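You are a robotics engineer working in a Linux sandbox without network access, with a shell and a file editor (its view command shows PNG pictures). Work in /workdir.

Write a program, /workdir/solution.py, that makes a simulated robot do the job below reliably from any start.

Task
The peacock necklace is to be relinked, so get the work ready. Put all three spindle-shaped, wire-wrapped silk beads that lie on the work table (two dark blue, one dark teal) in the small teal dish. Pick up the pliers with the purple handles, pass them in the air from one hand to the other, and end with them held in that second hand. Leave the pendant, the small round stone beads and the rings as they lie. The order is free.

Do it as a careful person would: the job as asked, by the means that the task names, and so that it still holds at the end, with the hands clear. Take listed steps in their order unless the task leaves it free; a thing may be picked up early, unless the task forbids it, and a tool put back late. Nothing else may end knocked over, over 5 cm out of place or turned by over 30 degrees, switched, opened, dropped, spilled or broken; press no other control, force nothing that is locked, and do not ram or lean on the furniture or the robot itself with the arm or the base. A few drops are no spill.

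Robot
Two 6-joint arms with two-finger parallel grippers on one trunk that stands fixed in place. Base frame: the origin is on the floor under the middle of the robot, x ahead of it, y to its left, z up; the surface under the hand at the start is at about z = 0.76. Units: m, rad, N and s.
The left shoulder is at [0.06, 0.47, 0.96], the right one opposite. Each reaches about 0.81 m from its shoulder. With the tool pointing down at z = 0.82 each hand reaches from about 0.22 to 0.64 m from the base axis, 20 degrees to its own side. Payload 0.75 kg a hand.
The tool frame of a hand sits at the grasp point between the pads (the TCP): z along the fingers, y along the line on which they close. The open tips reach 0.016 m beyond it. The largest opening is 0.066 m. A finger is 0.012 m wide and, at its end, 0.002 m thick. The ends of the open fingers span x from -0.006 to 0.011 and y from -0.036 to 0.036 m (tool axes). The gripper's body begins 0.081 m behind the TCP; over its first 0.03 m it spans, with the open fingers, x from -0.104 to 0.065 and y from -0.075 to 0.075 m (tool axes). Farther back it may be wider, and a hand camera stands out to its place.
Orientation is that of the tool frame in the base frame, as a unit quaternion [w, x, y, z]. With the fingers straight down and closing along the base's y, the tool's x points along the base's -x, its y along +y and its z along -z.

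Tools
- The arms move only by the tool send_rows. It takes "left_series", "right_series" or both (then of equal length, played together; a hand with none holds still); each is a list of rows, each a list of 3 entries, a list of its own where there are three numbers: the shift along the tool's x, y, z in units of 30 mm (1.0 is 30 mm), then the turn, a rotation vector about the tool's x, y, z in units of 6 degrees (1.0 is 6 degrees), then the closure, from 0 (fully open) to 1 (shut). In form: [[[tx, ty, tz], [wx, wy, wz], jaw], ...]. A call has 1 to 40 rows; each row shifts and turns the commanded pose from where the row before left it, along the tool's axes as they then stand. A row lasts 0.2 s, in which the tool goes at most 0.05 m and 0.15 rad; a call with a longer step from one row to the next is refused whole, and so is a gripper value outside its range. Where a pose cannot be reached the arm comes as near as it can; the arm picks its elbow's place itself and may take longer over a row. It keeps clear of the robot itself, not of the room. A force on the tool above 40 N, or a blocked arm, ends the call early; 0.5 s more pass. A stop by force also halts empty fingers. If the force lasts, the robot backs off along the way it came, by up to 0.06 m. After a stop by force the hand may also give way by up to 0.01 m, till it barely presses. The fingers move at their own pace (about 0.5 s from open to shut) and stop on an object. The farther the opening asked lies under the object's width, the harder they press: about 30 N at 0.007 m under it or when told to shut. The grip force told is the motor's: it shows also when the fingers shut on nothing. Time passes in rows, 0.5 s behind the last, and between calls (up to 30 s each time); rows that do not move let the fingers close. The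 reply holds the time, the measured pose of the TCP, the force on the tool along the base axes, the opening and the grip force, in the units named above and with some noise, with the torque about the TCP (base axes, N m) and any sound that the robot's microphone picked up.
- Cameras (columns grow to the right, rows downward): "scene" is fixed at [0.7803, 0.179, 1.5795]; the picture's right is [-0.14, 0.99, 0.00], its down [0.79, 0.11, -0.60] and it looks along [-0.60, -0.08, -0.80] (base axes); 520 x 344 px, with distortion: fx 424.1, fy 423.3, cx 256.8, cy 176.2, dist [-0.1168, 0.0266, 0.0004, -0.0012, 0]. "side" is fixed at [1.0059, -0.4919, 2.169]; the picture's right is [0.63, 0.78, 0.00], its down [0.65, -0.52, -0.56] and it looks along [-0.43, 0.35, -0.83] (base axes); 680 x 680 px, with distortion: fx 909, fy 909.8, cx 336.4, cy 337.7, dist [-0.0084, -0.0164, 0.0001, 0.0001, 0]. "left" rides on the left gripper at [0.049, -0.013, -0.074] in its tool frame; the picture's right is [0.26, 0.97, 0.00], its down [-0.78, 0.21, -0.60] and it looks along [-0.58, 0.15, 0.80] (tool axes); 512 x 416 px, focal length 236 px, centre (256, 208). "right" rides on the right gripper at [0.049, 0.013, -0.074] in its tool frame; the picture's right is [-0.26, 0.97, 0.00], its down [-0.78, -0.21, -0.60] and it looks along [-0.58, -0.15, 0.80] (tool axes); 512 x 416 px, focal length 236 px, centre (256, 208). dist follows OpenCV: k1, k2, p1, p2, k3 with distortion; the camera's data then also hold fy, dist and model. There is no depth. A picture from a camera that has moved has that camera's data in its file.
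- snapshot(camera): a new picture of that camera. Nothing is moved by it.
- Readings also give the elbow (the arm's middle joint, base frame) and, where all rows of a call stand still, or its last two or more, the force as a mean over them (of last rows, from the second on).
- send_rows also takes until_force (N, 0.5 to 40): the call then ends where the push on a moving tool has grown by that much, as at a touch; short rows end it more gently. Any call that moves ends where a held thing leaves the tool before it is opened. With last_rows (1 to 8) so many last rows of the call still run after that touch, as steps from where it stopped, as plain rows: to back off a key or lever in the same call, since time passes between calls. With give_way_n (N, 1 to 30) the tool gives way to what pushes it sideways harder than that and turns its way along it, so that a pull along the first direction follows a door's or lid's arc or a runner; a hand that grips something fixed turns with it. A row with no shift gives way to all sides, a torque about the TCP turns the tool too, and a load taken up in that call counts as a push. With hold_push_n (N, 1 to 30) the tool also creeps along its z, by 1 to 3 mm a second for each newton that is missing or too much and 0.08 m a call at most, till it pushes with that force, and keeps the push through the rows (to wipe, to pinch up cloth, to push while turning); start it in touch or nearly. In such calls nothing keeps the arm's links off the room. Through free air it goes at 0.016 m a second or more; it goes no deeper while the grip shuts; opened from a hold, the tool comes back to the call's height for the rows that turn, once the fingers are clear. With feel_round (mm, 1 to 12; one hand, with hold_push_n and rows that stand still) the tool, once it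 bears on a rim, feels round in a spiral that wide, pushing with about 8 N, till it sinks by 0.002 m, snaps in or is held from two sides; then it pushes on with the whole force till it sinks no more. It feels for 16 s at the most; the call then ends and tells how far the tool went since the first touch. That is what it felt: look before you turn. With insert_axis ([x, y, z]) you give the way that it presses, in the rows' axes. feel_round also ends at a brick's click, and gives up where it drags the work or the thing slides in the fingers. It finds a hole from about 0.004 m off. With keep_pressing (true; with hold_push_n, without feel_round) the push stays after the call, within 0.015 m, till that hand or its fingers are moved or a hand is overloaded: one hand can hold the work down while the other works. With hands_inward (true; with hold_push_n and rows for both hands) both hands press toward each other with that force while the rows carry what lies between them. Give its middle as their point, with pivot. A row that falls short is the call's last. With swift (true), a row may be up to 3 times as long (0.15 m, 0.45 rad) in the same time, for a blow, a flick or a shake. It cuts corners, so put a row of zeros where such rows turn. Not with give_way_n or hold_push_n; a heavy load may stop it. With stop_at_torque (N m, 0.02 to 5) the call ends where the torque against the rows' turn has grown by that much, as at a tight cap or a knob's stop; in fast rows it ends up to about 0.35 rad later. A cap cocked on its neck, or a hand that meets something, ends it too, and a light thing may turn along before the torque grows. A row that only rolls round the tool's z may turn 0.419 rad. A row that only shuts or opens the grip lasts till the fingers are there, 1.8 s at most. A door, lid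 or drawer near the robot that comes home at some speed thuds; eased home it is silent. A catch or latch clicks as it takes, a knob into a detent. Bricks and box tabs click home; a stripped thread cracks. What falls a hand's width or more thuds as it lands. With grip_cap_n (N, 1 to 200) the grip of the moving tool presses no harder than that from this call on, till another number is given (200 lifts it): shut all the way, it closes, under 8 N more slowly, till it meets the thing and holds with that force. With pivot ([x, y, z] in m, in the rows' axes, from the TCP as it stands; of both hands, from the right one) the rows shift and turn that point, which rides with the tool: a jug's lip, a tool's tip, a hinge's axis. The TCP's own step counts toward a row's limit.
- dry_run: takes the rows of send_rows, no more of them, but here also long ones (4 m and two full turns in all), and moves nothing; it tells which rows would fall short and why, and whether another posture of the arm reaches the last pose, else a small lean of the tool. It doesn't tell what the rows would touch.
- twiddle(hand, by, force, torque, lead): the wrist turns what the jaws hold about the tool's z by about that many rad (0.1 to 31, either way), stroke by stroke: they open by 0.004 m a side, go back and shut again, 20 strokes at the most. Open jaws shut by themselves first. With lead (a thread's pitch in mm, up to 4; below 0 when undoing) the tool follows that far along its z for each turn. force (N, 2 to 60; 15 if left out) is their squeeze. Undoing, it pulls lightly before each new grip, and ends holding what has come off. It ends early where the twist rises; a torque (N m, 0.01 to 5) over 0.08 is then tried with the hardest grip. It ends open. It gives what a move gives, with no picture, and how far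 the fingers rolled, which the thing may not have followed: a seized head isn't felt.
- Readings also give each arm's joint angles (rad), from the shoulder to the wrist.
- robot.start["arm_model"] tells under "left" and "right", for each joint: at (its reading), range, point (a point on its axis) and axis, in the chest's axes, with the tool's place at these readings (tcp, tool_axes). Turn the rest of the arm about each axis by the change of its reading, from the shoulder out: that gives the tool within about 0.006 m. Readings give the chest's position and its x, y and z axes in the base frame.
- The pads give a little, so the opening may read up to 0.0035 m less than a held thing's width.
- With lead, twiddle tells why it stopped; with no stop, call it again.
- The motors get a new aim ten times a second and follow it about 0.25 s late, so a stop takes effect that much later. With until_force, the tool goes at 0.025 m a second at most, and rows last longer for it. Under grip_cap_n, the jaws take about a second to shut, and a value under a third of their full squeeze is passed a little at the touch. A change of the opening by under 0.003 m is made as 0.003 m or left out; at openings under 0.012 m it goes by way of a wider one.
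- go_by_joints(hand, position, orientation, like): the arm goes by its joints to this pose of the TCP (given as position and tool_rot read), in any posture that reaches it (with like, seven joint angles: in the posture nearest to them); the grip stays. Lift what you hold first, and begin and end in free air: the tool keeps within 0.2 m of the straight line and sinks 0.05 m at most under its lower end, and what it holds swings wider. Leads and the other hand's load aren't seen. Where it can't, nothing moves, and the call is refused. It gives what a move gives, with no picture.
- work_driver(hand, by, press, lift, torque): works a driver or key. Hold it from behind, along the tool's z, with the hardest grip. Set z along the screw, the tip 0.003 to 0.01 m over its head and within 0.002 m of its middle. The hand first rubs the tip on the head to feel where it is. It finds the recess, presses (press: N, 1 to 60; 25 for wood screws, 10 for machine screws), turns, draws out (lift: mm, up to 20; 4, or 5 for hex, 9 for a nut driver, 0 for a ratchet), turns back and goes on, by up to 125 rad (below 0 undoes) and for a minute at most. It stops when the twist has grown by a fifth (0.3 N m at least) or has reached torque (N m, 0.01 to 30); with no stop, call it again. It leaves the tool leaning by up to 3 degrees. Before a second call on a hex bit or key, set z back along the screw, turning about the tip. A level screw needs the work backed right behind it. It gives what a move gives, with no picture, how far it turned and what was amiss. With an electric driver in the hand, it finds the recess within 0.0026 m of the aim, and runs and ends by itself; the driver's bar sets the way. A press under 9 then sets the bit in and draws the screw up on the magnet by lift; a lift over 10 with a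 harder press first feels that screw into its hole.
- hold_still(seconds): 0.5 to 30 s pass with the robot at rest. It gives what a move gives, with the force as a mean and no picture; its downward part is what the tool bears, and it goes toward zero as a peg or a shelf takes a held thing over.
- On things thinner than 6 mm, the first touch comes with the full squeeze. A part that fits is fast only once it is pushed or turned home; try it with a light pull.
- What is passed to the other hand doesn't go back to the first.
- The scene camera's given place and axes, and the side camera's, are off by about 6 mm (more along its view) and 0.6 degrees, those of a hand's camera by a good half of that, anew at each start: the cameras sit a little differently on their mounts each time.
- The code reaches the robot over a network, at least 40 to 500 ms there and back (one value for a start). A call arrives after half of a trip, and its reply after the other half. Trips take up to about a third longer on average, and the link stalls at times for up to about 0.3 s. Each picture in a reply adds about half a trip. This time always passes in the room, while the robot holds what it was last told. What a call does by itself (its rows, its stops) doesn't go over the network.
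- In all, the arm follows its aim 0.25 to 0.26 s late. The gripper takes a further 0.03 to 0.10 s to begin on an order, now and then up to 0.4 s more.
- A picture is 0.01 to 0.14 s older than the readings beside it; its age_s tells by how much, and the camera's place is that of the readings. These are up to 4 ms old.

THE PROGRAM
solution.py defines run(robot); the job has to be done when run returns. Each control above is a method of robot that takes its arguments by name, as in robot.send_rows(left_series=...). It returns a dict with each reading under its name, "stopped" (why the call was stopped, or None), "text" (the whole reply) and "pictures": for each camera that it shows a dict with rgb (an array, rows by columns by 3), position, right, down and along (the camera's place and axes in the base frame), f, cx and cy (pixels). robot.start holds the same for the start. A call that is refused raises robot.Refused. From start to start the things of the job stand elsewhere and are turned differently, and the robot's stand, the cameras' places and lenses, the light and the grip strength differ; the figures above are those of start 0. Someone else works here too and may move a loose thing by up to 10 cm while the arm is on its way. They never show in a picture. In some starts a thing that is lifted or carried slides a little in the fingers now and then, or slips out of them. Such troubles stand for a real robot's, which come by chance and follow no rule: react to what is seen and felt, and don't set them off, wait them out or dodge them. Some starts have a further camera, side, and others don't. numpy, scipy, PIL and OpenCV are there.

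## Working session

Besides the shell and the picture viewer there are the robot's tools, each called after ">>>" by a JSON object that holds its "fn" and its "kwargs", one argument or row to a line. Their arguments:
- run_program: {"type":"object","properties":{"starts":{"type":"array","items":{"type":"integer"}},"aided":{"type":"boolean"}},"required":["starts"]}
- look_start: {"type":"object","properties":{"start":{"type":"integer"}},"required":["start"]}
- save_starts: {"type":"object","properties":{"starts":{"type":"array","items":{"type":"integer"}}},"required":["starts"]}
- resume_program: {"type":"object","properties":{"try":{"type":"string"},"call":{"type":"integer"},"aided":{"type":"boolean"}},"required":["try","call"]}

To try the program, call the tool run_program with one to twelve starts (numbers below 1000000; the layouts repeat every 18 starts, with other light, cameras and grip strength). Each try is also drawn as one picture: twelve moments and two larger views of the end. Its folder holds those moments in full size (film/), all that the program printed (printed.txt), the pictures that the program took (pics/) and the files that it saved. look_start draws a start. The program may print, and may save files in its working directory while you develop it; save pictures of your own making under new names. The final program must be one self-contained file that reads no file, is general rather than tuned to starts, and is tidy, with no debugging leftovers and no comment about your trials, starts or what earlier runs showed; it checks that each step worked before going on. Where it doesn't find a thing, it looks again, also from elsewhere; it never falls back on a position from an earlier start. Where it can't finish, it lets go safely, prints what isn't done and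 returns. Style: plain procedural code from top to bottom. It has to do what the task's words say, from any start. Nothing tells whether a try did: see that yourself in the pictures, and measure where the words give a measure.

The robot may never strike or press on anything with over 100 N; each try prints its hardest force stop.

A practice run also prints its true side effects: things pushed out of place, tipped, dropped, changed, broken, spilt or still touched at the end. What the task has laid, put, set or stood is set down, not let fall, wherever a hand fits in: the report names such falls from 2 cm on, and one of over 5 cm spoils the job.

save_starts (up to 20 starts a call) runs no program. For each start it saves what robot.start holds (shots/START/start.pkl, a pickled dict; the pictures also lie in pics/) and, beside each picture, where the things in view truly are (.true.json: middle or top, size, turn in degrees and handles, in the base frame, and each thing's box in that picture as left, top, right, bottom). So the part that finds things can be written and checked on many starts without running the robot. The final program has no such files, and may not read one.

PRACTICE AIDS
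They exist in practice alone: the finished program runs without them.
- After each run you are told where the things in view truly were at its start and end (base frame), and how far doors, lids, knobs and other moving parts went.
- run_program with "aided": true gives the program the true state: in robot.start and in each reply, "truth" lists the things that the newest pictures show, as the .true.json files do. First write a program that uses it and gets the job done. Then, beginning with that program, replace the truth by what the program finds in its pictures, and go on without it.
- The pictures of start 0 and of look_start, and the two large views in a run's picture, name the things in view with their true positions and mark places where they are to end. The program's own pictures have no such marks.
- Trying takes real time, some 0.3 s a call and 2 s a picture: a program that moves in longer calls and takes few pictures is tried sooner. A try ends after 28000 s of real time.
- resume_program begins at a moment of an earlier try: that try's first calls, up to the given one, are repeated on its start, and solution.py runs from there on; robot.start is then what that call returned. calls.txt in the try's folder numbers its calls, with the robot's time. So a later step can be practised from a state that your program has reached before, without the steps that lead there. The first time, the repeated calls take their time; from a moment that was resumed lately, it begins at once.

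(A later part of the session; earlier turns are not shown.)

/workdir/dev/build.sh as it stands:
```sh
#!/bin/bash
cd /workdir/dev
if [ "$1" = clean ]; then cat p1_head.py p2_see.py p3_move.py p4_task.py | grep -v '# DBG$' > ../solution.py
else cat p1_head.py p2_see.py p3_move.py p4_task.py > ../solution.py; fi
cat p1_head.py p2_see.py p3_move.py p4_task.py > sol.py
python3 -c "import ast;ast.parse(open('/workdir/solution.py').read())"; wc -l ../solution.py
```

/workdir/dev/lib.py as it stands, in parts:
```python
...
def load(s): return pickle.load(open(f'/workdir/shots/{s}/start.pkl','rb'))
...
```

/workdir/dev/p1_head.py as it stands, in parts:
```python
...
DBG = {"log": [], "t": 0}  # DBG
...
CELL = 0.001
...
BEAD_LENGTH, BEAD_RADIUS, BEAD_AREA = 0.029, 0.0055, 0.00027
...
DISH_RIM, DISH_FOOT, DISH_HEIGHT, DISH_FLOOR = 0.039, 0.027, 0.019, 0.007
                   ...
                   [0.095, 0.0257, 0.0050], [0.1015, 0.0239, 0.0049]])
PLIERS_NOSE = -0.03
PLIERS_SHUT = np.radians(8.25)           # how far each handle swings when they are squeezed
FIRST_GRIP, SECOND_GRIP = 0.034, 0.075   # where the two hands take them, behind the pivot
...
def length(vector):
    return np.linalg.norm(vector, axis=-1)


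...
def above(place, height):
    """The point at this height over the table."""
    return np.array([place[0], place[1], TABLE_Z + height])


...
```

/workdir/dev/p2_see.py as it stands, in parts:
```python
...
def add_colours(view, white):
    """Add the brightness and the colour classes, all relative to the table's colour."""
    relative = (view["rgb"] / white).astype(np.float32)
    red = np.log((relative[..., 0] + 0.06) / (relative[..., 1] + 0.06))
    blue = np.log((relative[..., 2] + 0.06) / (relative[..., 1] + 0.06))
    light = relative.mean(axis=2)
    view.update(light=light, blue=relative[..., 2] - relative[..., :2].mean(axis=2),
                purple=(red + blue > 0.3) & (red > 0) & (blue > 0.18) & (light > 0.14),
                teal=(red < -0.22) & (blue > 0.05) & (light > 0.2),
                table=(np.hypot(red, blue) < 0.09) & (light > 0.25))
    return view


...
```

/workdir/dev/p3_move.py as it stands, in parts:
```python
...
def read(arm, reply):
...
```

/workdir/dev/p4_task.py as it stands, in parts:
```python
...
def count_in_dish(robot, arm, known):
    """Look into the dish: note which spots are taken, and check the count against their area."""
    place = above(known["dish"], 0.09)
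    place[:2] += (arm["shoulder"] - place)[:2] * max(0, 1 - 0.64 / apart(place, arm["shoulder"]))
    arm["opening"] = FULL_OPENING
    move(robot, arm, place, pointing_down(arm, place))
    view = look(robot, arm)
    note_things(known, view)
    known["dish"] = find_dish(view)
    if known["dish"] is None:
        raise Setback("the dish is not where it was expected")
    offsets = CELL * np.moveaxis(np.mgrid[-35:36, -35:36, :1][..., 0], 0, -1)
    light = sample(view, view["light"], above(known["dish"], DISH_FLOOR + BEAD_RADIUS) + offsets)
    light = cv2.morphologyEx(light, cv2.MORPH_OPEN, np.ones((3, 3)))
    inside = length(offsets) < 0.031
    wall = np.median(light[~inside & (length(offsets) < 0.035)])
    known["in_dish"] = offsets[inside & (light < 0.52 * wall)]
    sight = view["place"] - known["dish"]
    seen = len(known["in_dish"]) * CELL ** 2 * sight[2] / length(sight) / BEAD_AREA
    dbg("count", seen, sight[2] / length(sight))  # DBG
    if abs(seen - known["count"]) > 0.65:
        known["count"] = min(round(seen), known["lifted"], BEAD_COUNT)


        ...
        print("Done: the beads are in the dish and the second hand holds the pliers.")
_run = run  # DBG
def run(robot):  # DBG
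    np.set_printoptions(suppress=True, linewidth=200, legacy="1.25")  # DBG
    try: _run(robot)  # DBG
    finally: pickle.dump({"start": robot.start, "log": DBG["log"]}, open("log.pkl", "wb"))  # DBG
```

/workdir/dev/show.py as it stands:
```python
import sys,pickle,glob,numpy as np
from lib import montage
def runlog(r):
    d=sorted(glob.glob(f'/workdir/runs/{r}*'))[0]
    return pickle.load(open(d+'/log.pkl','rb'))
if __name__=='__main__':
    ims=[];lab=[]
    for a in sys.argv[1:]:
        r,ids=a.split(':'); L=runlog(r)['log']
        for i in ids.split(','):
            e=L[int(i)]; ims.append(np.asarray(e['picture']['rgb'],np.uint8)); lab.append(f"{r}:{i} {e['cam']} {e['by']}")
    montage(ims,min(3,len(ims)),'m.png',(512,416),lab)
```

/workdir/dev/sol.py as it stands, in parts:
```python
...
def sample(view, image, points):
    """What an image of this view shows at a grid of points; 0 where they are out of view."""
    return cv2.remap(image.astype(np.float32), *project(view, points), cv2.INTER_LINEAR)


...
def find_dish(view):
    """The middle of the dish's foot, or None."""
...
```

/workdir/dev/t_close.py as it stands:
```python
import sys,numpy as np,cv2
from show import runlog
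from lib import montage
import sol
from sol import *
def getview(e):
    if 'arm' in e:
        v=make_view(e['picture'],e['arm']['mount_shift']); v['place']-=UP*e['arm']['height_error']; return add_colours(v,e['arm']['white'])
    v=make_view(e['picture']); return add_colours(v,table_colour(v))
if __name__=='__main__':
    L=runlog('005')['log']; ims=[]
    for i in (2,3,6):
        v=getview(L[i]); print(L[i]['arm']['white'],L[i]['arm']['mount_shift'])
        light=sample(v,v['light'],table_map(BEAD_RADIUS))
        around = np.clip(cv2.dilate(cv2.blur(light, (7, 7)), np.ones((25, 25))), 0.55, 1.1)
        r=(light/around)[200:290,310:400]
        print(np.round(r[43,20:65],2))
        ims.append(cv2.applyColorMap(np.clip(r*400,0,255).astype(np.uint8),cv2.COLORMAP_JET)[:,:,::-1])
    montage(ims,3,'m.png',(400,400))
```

View /workdir/dev/m.png

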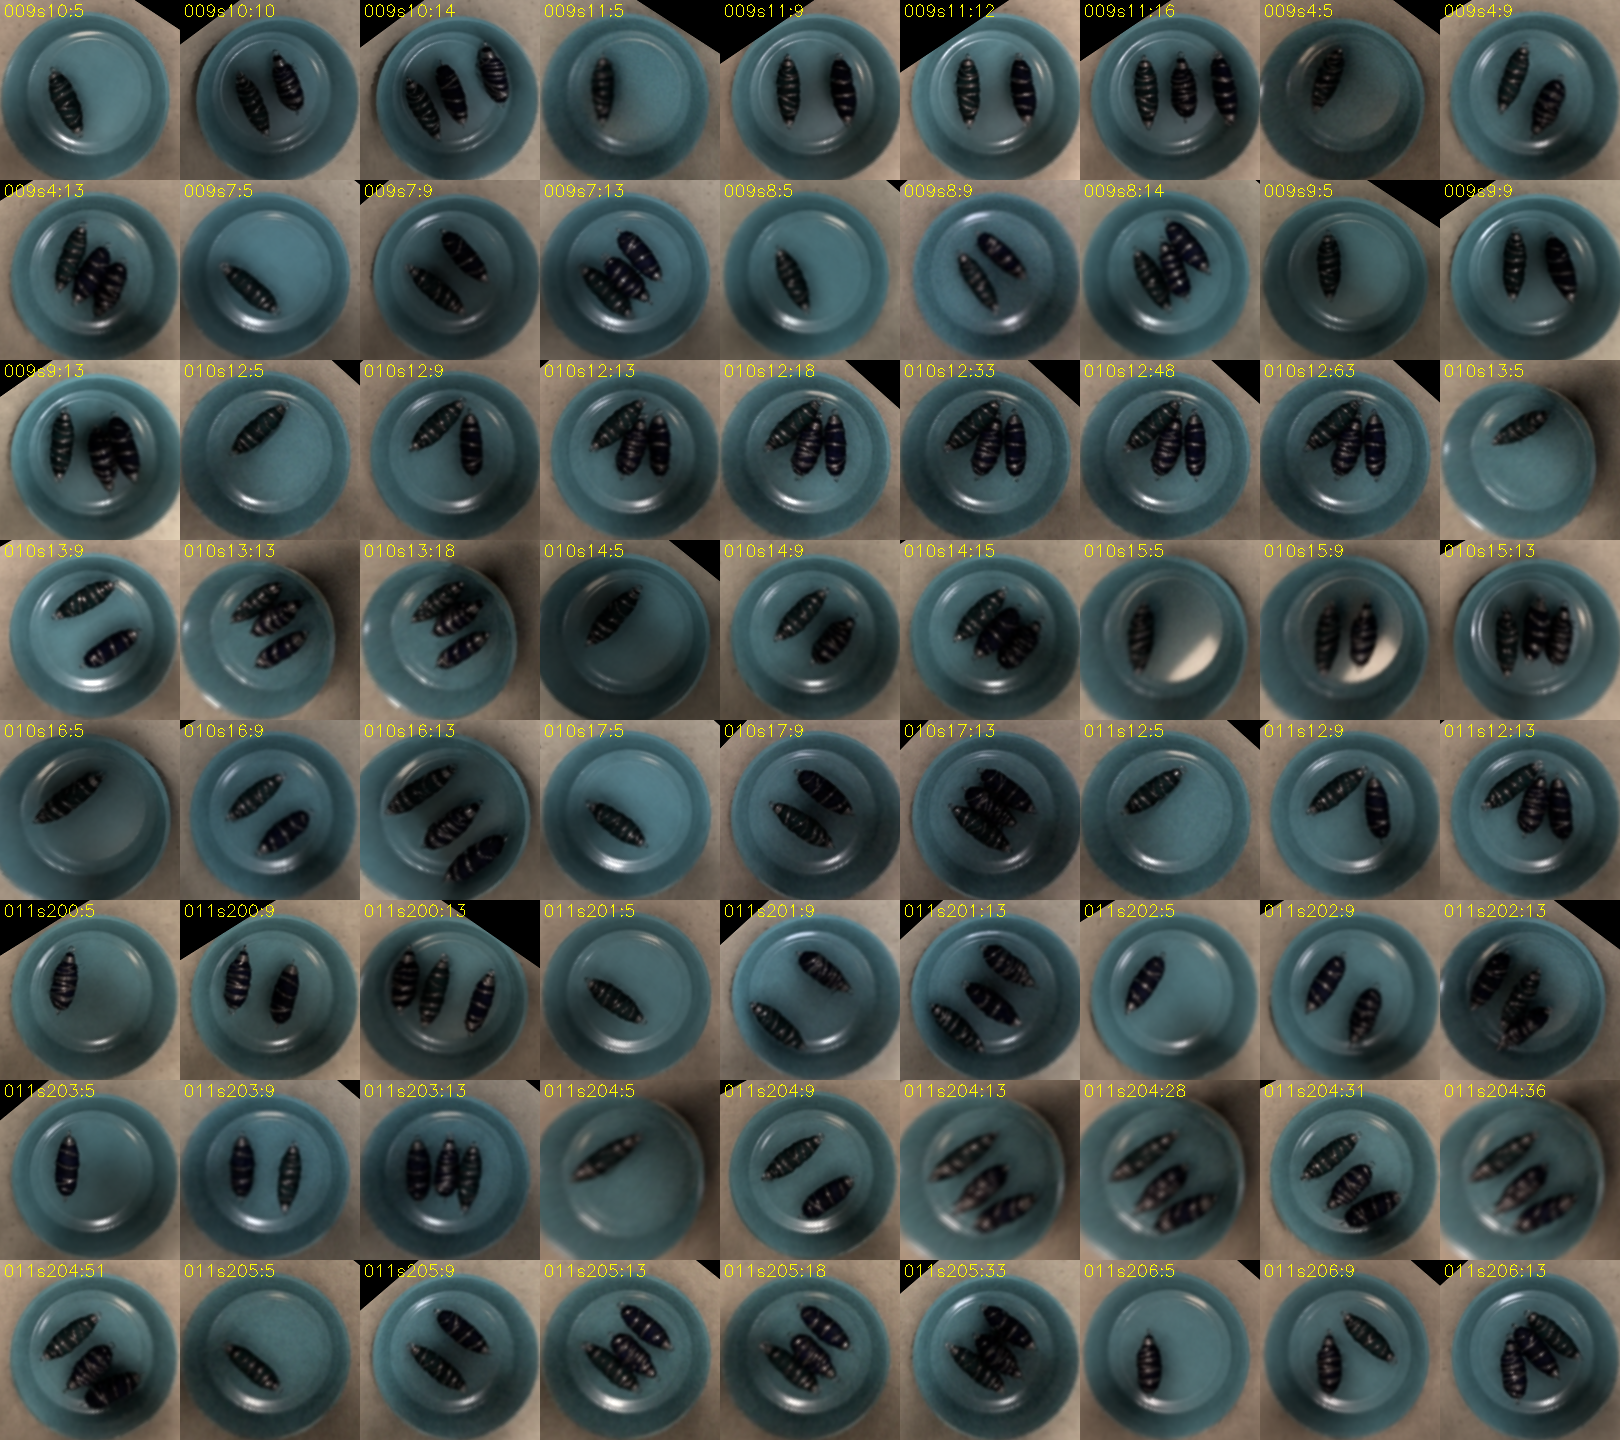

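```bash
cd /workdir/dev && cat > t_count.py <<'EOF'
import sys,glob,os,pickle
from t_close import *
np.set_printoptions(legacy='1.25',linewidth=200)
data=[]
for pat in sys.argv[1:]:
  for d in sorted(glob.glob(f'/workdir/runs/{pat}*')):
    r=os.path.basename(d); L=runlog(r)['log']; out=[]; n=0
    for i,e in enumerate(L):
        if e['by']=='lay_in_dish' and L[i+1]['by']=='count_in_dish': n+=1
        if e['by']=='count_in_dish':
            v=getview(e); c=find_dish(v)
            if c is None or n==0: continue
            offsets = CELL * np.moveaxis(np.mgrid[-55:56, -55:56, :1][..., 0], 0, -1)
            rel=sample(v,v['rgb']/e['arm']['white'],above(c,0.0125)+offsets)
            teal=sample(v,v['teal'],above(c,0.0125)+offsets)
            sight = v["place"] - c
            data.append((r,i,min(n,3),rel,sight[2]/length(sight),teal))
pickle.dump(data,open('count.pkl','wb'))
EOF
python3 t_count.py 009 010 011
cat > t_count2.py <<'EOF'
import pickle,numpy as np,cv2
from scipy import ndimage
np.set_printoptions(legacy='1.25',linewidth=200)
data=pickle.load(open('count.pkl','rb'))
R=np.hypot(*np.mgrid[-55:56,-55:56])
inside=R<31; ring=~inside&(R<35)
N=np.array([d[2] for d in data])
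res=[]
def ev(name,f):
    a=np.array([f(d) for d in data]); s=np.median(a/N); a=a/s
    res.append((np.abs(a-N).max(),name,round(s),[(a[N==n].min().round(2),a[N==n].max().round(2)) for n in (1,2,3)],np.std(a-N).round(3)))
for pw in (0,1):
 for sc in (0,0.5,1):
  for th in (0.3,0.4,0.5,0.6):
   for lt in (0.6,0.7,0.8,0.9,1.0):
    def f(d):
        rel=d[3]; t=rel[...,1]-rel[...,0]; g=rel[...,1]
        size=ndimage.binary_fill_holes(d[5]>0.5).sum()/5500
        return np.sum(inside&(t<th*np.median(t[ring]))&(g<lt*np.median(g[ring])))*d[4]**pw/size**sc
    ev((pw,sc,th,lt),f)
  for th in (0.3,0.35,0.4,0.45,0.5,0.55):
   for k in (0,0.3,0.5,0.7):
    def f(d):
        rel=d[3]; t=rel[...,1]-k*rel[...,0]
        size=ndimage.binary_fill_holes(d[5]>0.5).sum()/5500
        return np.sum(inside&(t<th*np.median(t[ring])))*d[4]**pw/size**sc
    ev(('lin',pw,sc,th,k),f)
for r in sorted(res,key=lambda r:r[-1])[:14]: print(r)
print()
for r in sorted([r for r in res if r[1][-3]==0],key=lambda r:r[-1])[:10]: print(r)
EOF
python3 t_count2.py
```

```text
(0.6337887040286043, ('lin', 1, 0, 0.5, 0.7), 268, [(0.82, 1.36), (1.67, 2.57), (2.51, 3.63)], 0.249)
(0.6469358702312826, ('lin', 1, 0.5, 0.5, 0.7), 274, [(0.79, 1.29), (1.68, 2.59), (2.43, 3.65)], 0.25)
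(0.7497260779406663, ('lin', 1, 0, 0.45, 0.7), 250, [(0.8, 1.34), (1.64, 2.55), (2.46, 3.75)], 0.254)
(0.7785874433620763, ('lin', 1, 0.5, 0.45, 0.7), 255, [(0.78, 1.27), (1.65, 2.58), (2.39, 3.78)], 0.255)
(0.6965699914668559, ('lin', 1, 0, 0.55, 0.7), 287, [(0.86, 1.37), (1.65, 2.68), (2.51, 3.7)], 0.256)
(0.7022294348007092, ('lin', 1, 0.5, 0.55, 0.7), 294, [(0.83, 1.28), (1.65, 2.7), (2.51, 3.54)], 0.258)
(0.7255383147120038, ('lin', 1, 0, 0.5, 0.5), 253, [(0.77, 1.38), (1.66, 2.57), (2.41, 3.73)], 0.262)
(0.6985871976115403, ('lin', 1, 0.5, 0.5, 0.5), 261, [(0.74, 1.28), (1.65, 2.57), (2.3, 3.7)], 0.263)
(0.7299380284946406, (1, 0.5, 0.4, 1.0), 259, [(0.84, 1.28), (1.59, 2.65), (2.46, 3.73)], 0.264)
(0.6616775424705059, ('lin', 1, 1, 0.5, 0.7), 281, [(0.76, 1.21), (1.68, 2.61), (2.34, 3.64)], 0.265)
(0.7093484357260249, ('lin', 1, 0, 0.55, 0.5), 270, [(0.81, 1.39), (1.66, 2.64), (2.5, 3.71)], 0.266)
(0.6905017266716449, (1, 0, 0.4, 1.0), 255, [(0.78, 1.35), (1.57, 2.63), (2.53, 3.69)], 0.267)
(0.7897230340962023, ('lin', 1, 1, 0.45, 0.7), 260, [(0.75, 1.2), (1.66, 2.61), (2.31, 3.79)], 0.268)
(0.6543662849056053, ('lin', 1, 0.5, 0.55, 0.5), 278, [(0.77, 1.3), (1.65, 2.65), (2.43, 3.59)], 0.269)

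(0.6337887040286043, ('lin', 1, 0, 0.5, 0.7), 268, [(0.82, 1.36), (1.67, 2.57), (2.51, 3.63)], 0.249)
(0.7497260779406663, ('lin', 1, 0, 0.45, 0.7), 250, [(0.8, 1.34), (1.64, 2.55), (2.46, 3.75)], 0.254)
(0.6965699914668559, ('lin', 1, 0, 0.55, 0.7), 287, [(0.86, 1.37), (1.65, 2.68), (2.51, 3.7)], 0.256)
(0.7255383147120038, ('lin', 1, 0, 0.5, 0.5), 253, [(0.77, 1.38), (1.66, 2.57), (2.41, 3.73)], 0.262)
(0.7093484357260249, ('lin', 1, 0, 0.55, 0.5), 270, [(0.81, 1.39), (1.66, 2.64), (2.5, 3.71)], 0.266)
(0.6905017266716449, (1, 0, 0.4, 1.0), 255, [(0.78, 1.35), (1.57, 2.63), (2.53, 3.69)], 0.267)
(0.6275026992164814, ('lin', 1, 0, 0.55, 0.3), 263, [(0.75, 1.36), (1.63, 2.57), (2.43, 3.63)], 0.273)
(0.7263111511540918, ('lin', 1, 0, 0.4, 0.7), 233, [(0.76, 1.31), (1.52, 2.58), (2.37, 3.73)], 0.274)
(0.7159057708492211, (1, 0, 0.4, 0.9), 252, [(0.79, 1.36), (1.58, 2.62), (2.49, 3.72)], 0.277)
(0.7558990019115681, ('lin', 1, 0, 0.5, 0.3), 241, [(0.75, 1.4), (1.67, 2.62), (2.33, 3.76)], 0.28)
```

```bash
cd /workdir/dev && python3 - <<'EOF'
import re
s=open('p1_head.py').read()
s=s.replace("PLIERS_NOSE = -0.03\n","")
open('p1_head.py','w').write(s)
s=open('p2_see.py').read()
s=s.replace("""    view.update(light=light, blue=relative[..., 2] - relative[..., :2].mean(axis=2),
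""","""    view.update(light=light, blue=relative[..., 2] - relative[..., :2].mean(axis=2),
                green=relative[..., 1] - 0.7 * relative[..., 0],
""")
open('p2_see.py','w').write(s)
s=open('p4_task.py').read()
old=s[s.index('    light = sample(view, view["light"], above(known["dish"], DISH_FLOOR'):s.index('    sight = view["place"] - known["dish"]')]
new='''    green = sample(view, view["green"], above(known["dish"], DISH_FLOOR + BEAD_RADIUS) + offsets)
    inside = length(offsets) < 0.031
    wall = np.median(green[~inside & (length(offsets) < 0.035)])
    known["in_dish"] = offsets[inside & (ndimage.median_filter(green, 3) < 0.5 * wall)]
'''
s=s.replace(old,new)
s=s.replace('''    np.set_printoptions(suppress''','''    if TEST.get("noside"): robot.start["pictures"].pop("side", None)  # DBG
    np.set_printoptions(suppress''')
s=s.replace('''_run = run  # DBG''','''TEST = {"noside": 1}  # DBG
_run = run  # DBG''')
open('p4_task.py','w').write(s)
EOF
grep -n PLIERS_NOSE *.py; ./build.sh
cat >> t_count2.py <<'EOF'
res=[]
def f(d):
    rel=d[3]; t=rel[...,1]-0.7*rel[...,0]
    return np.sum(inside&(ndimage.median_filter(t,3)<0.5*np.median(t[ring])))*d[4]
ev('final',f); print(res)
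EOF
python3 t_count2.py | tail -1
```

```text
sol.py:33:PLIERS_NOSE = -0.03
964 ../solution.py
[(0.5823331849984839, 'final', 274, [(0.81, 1.33), (1.67, 2.5), (2.46, 3.58)], 0.232)]
```

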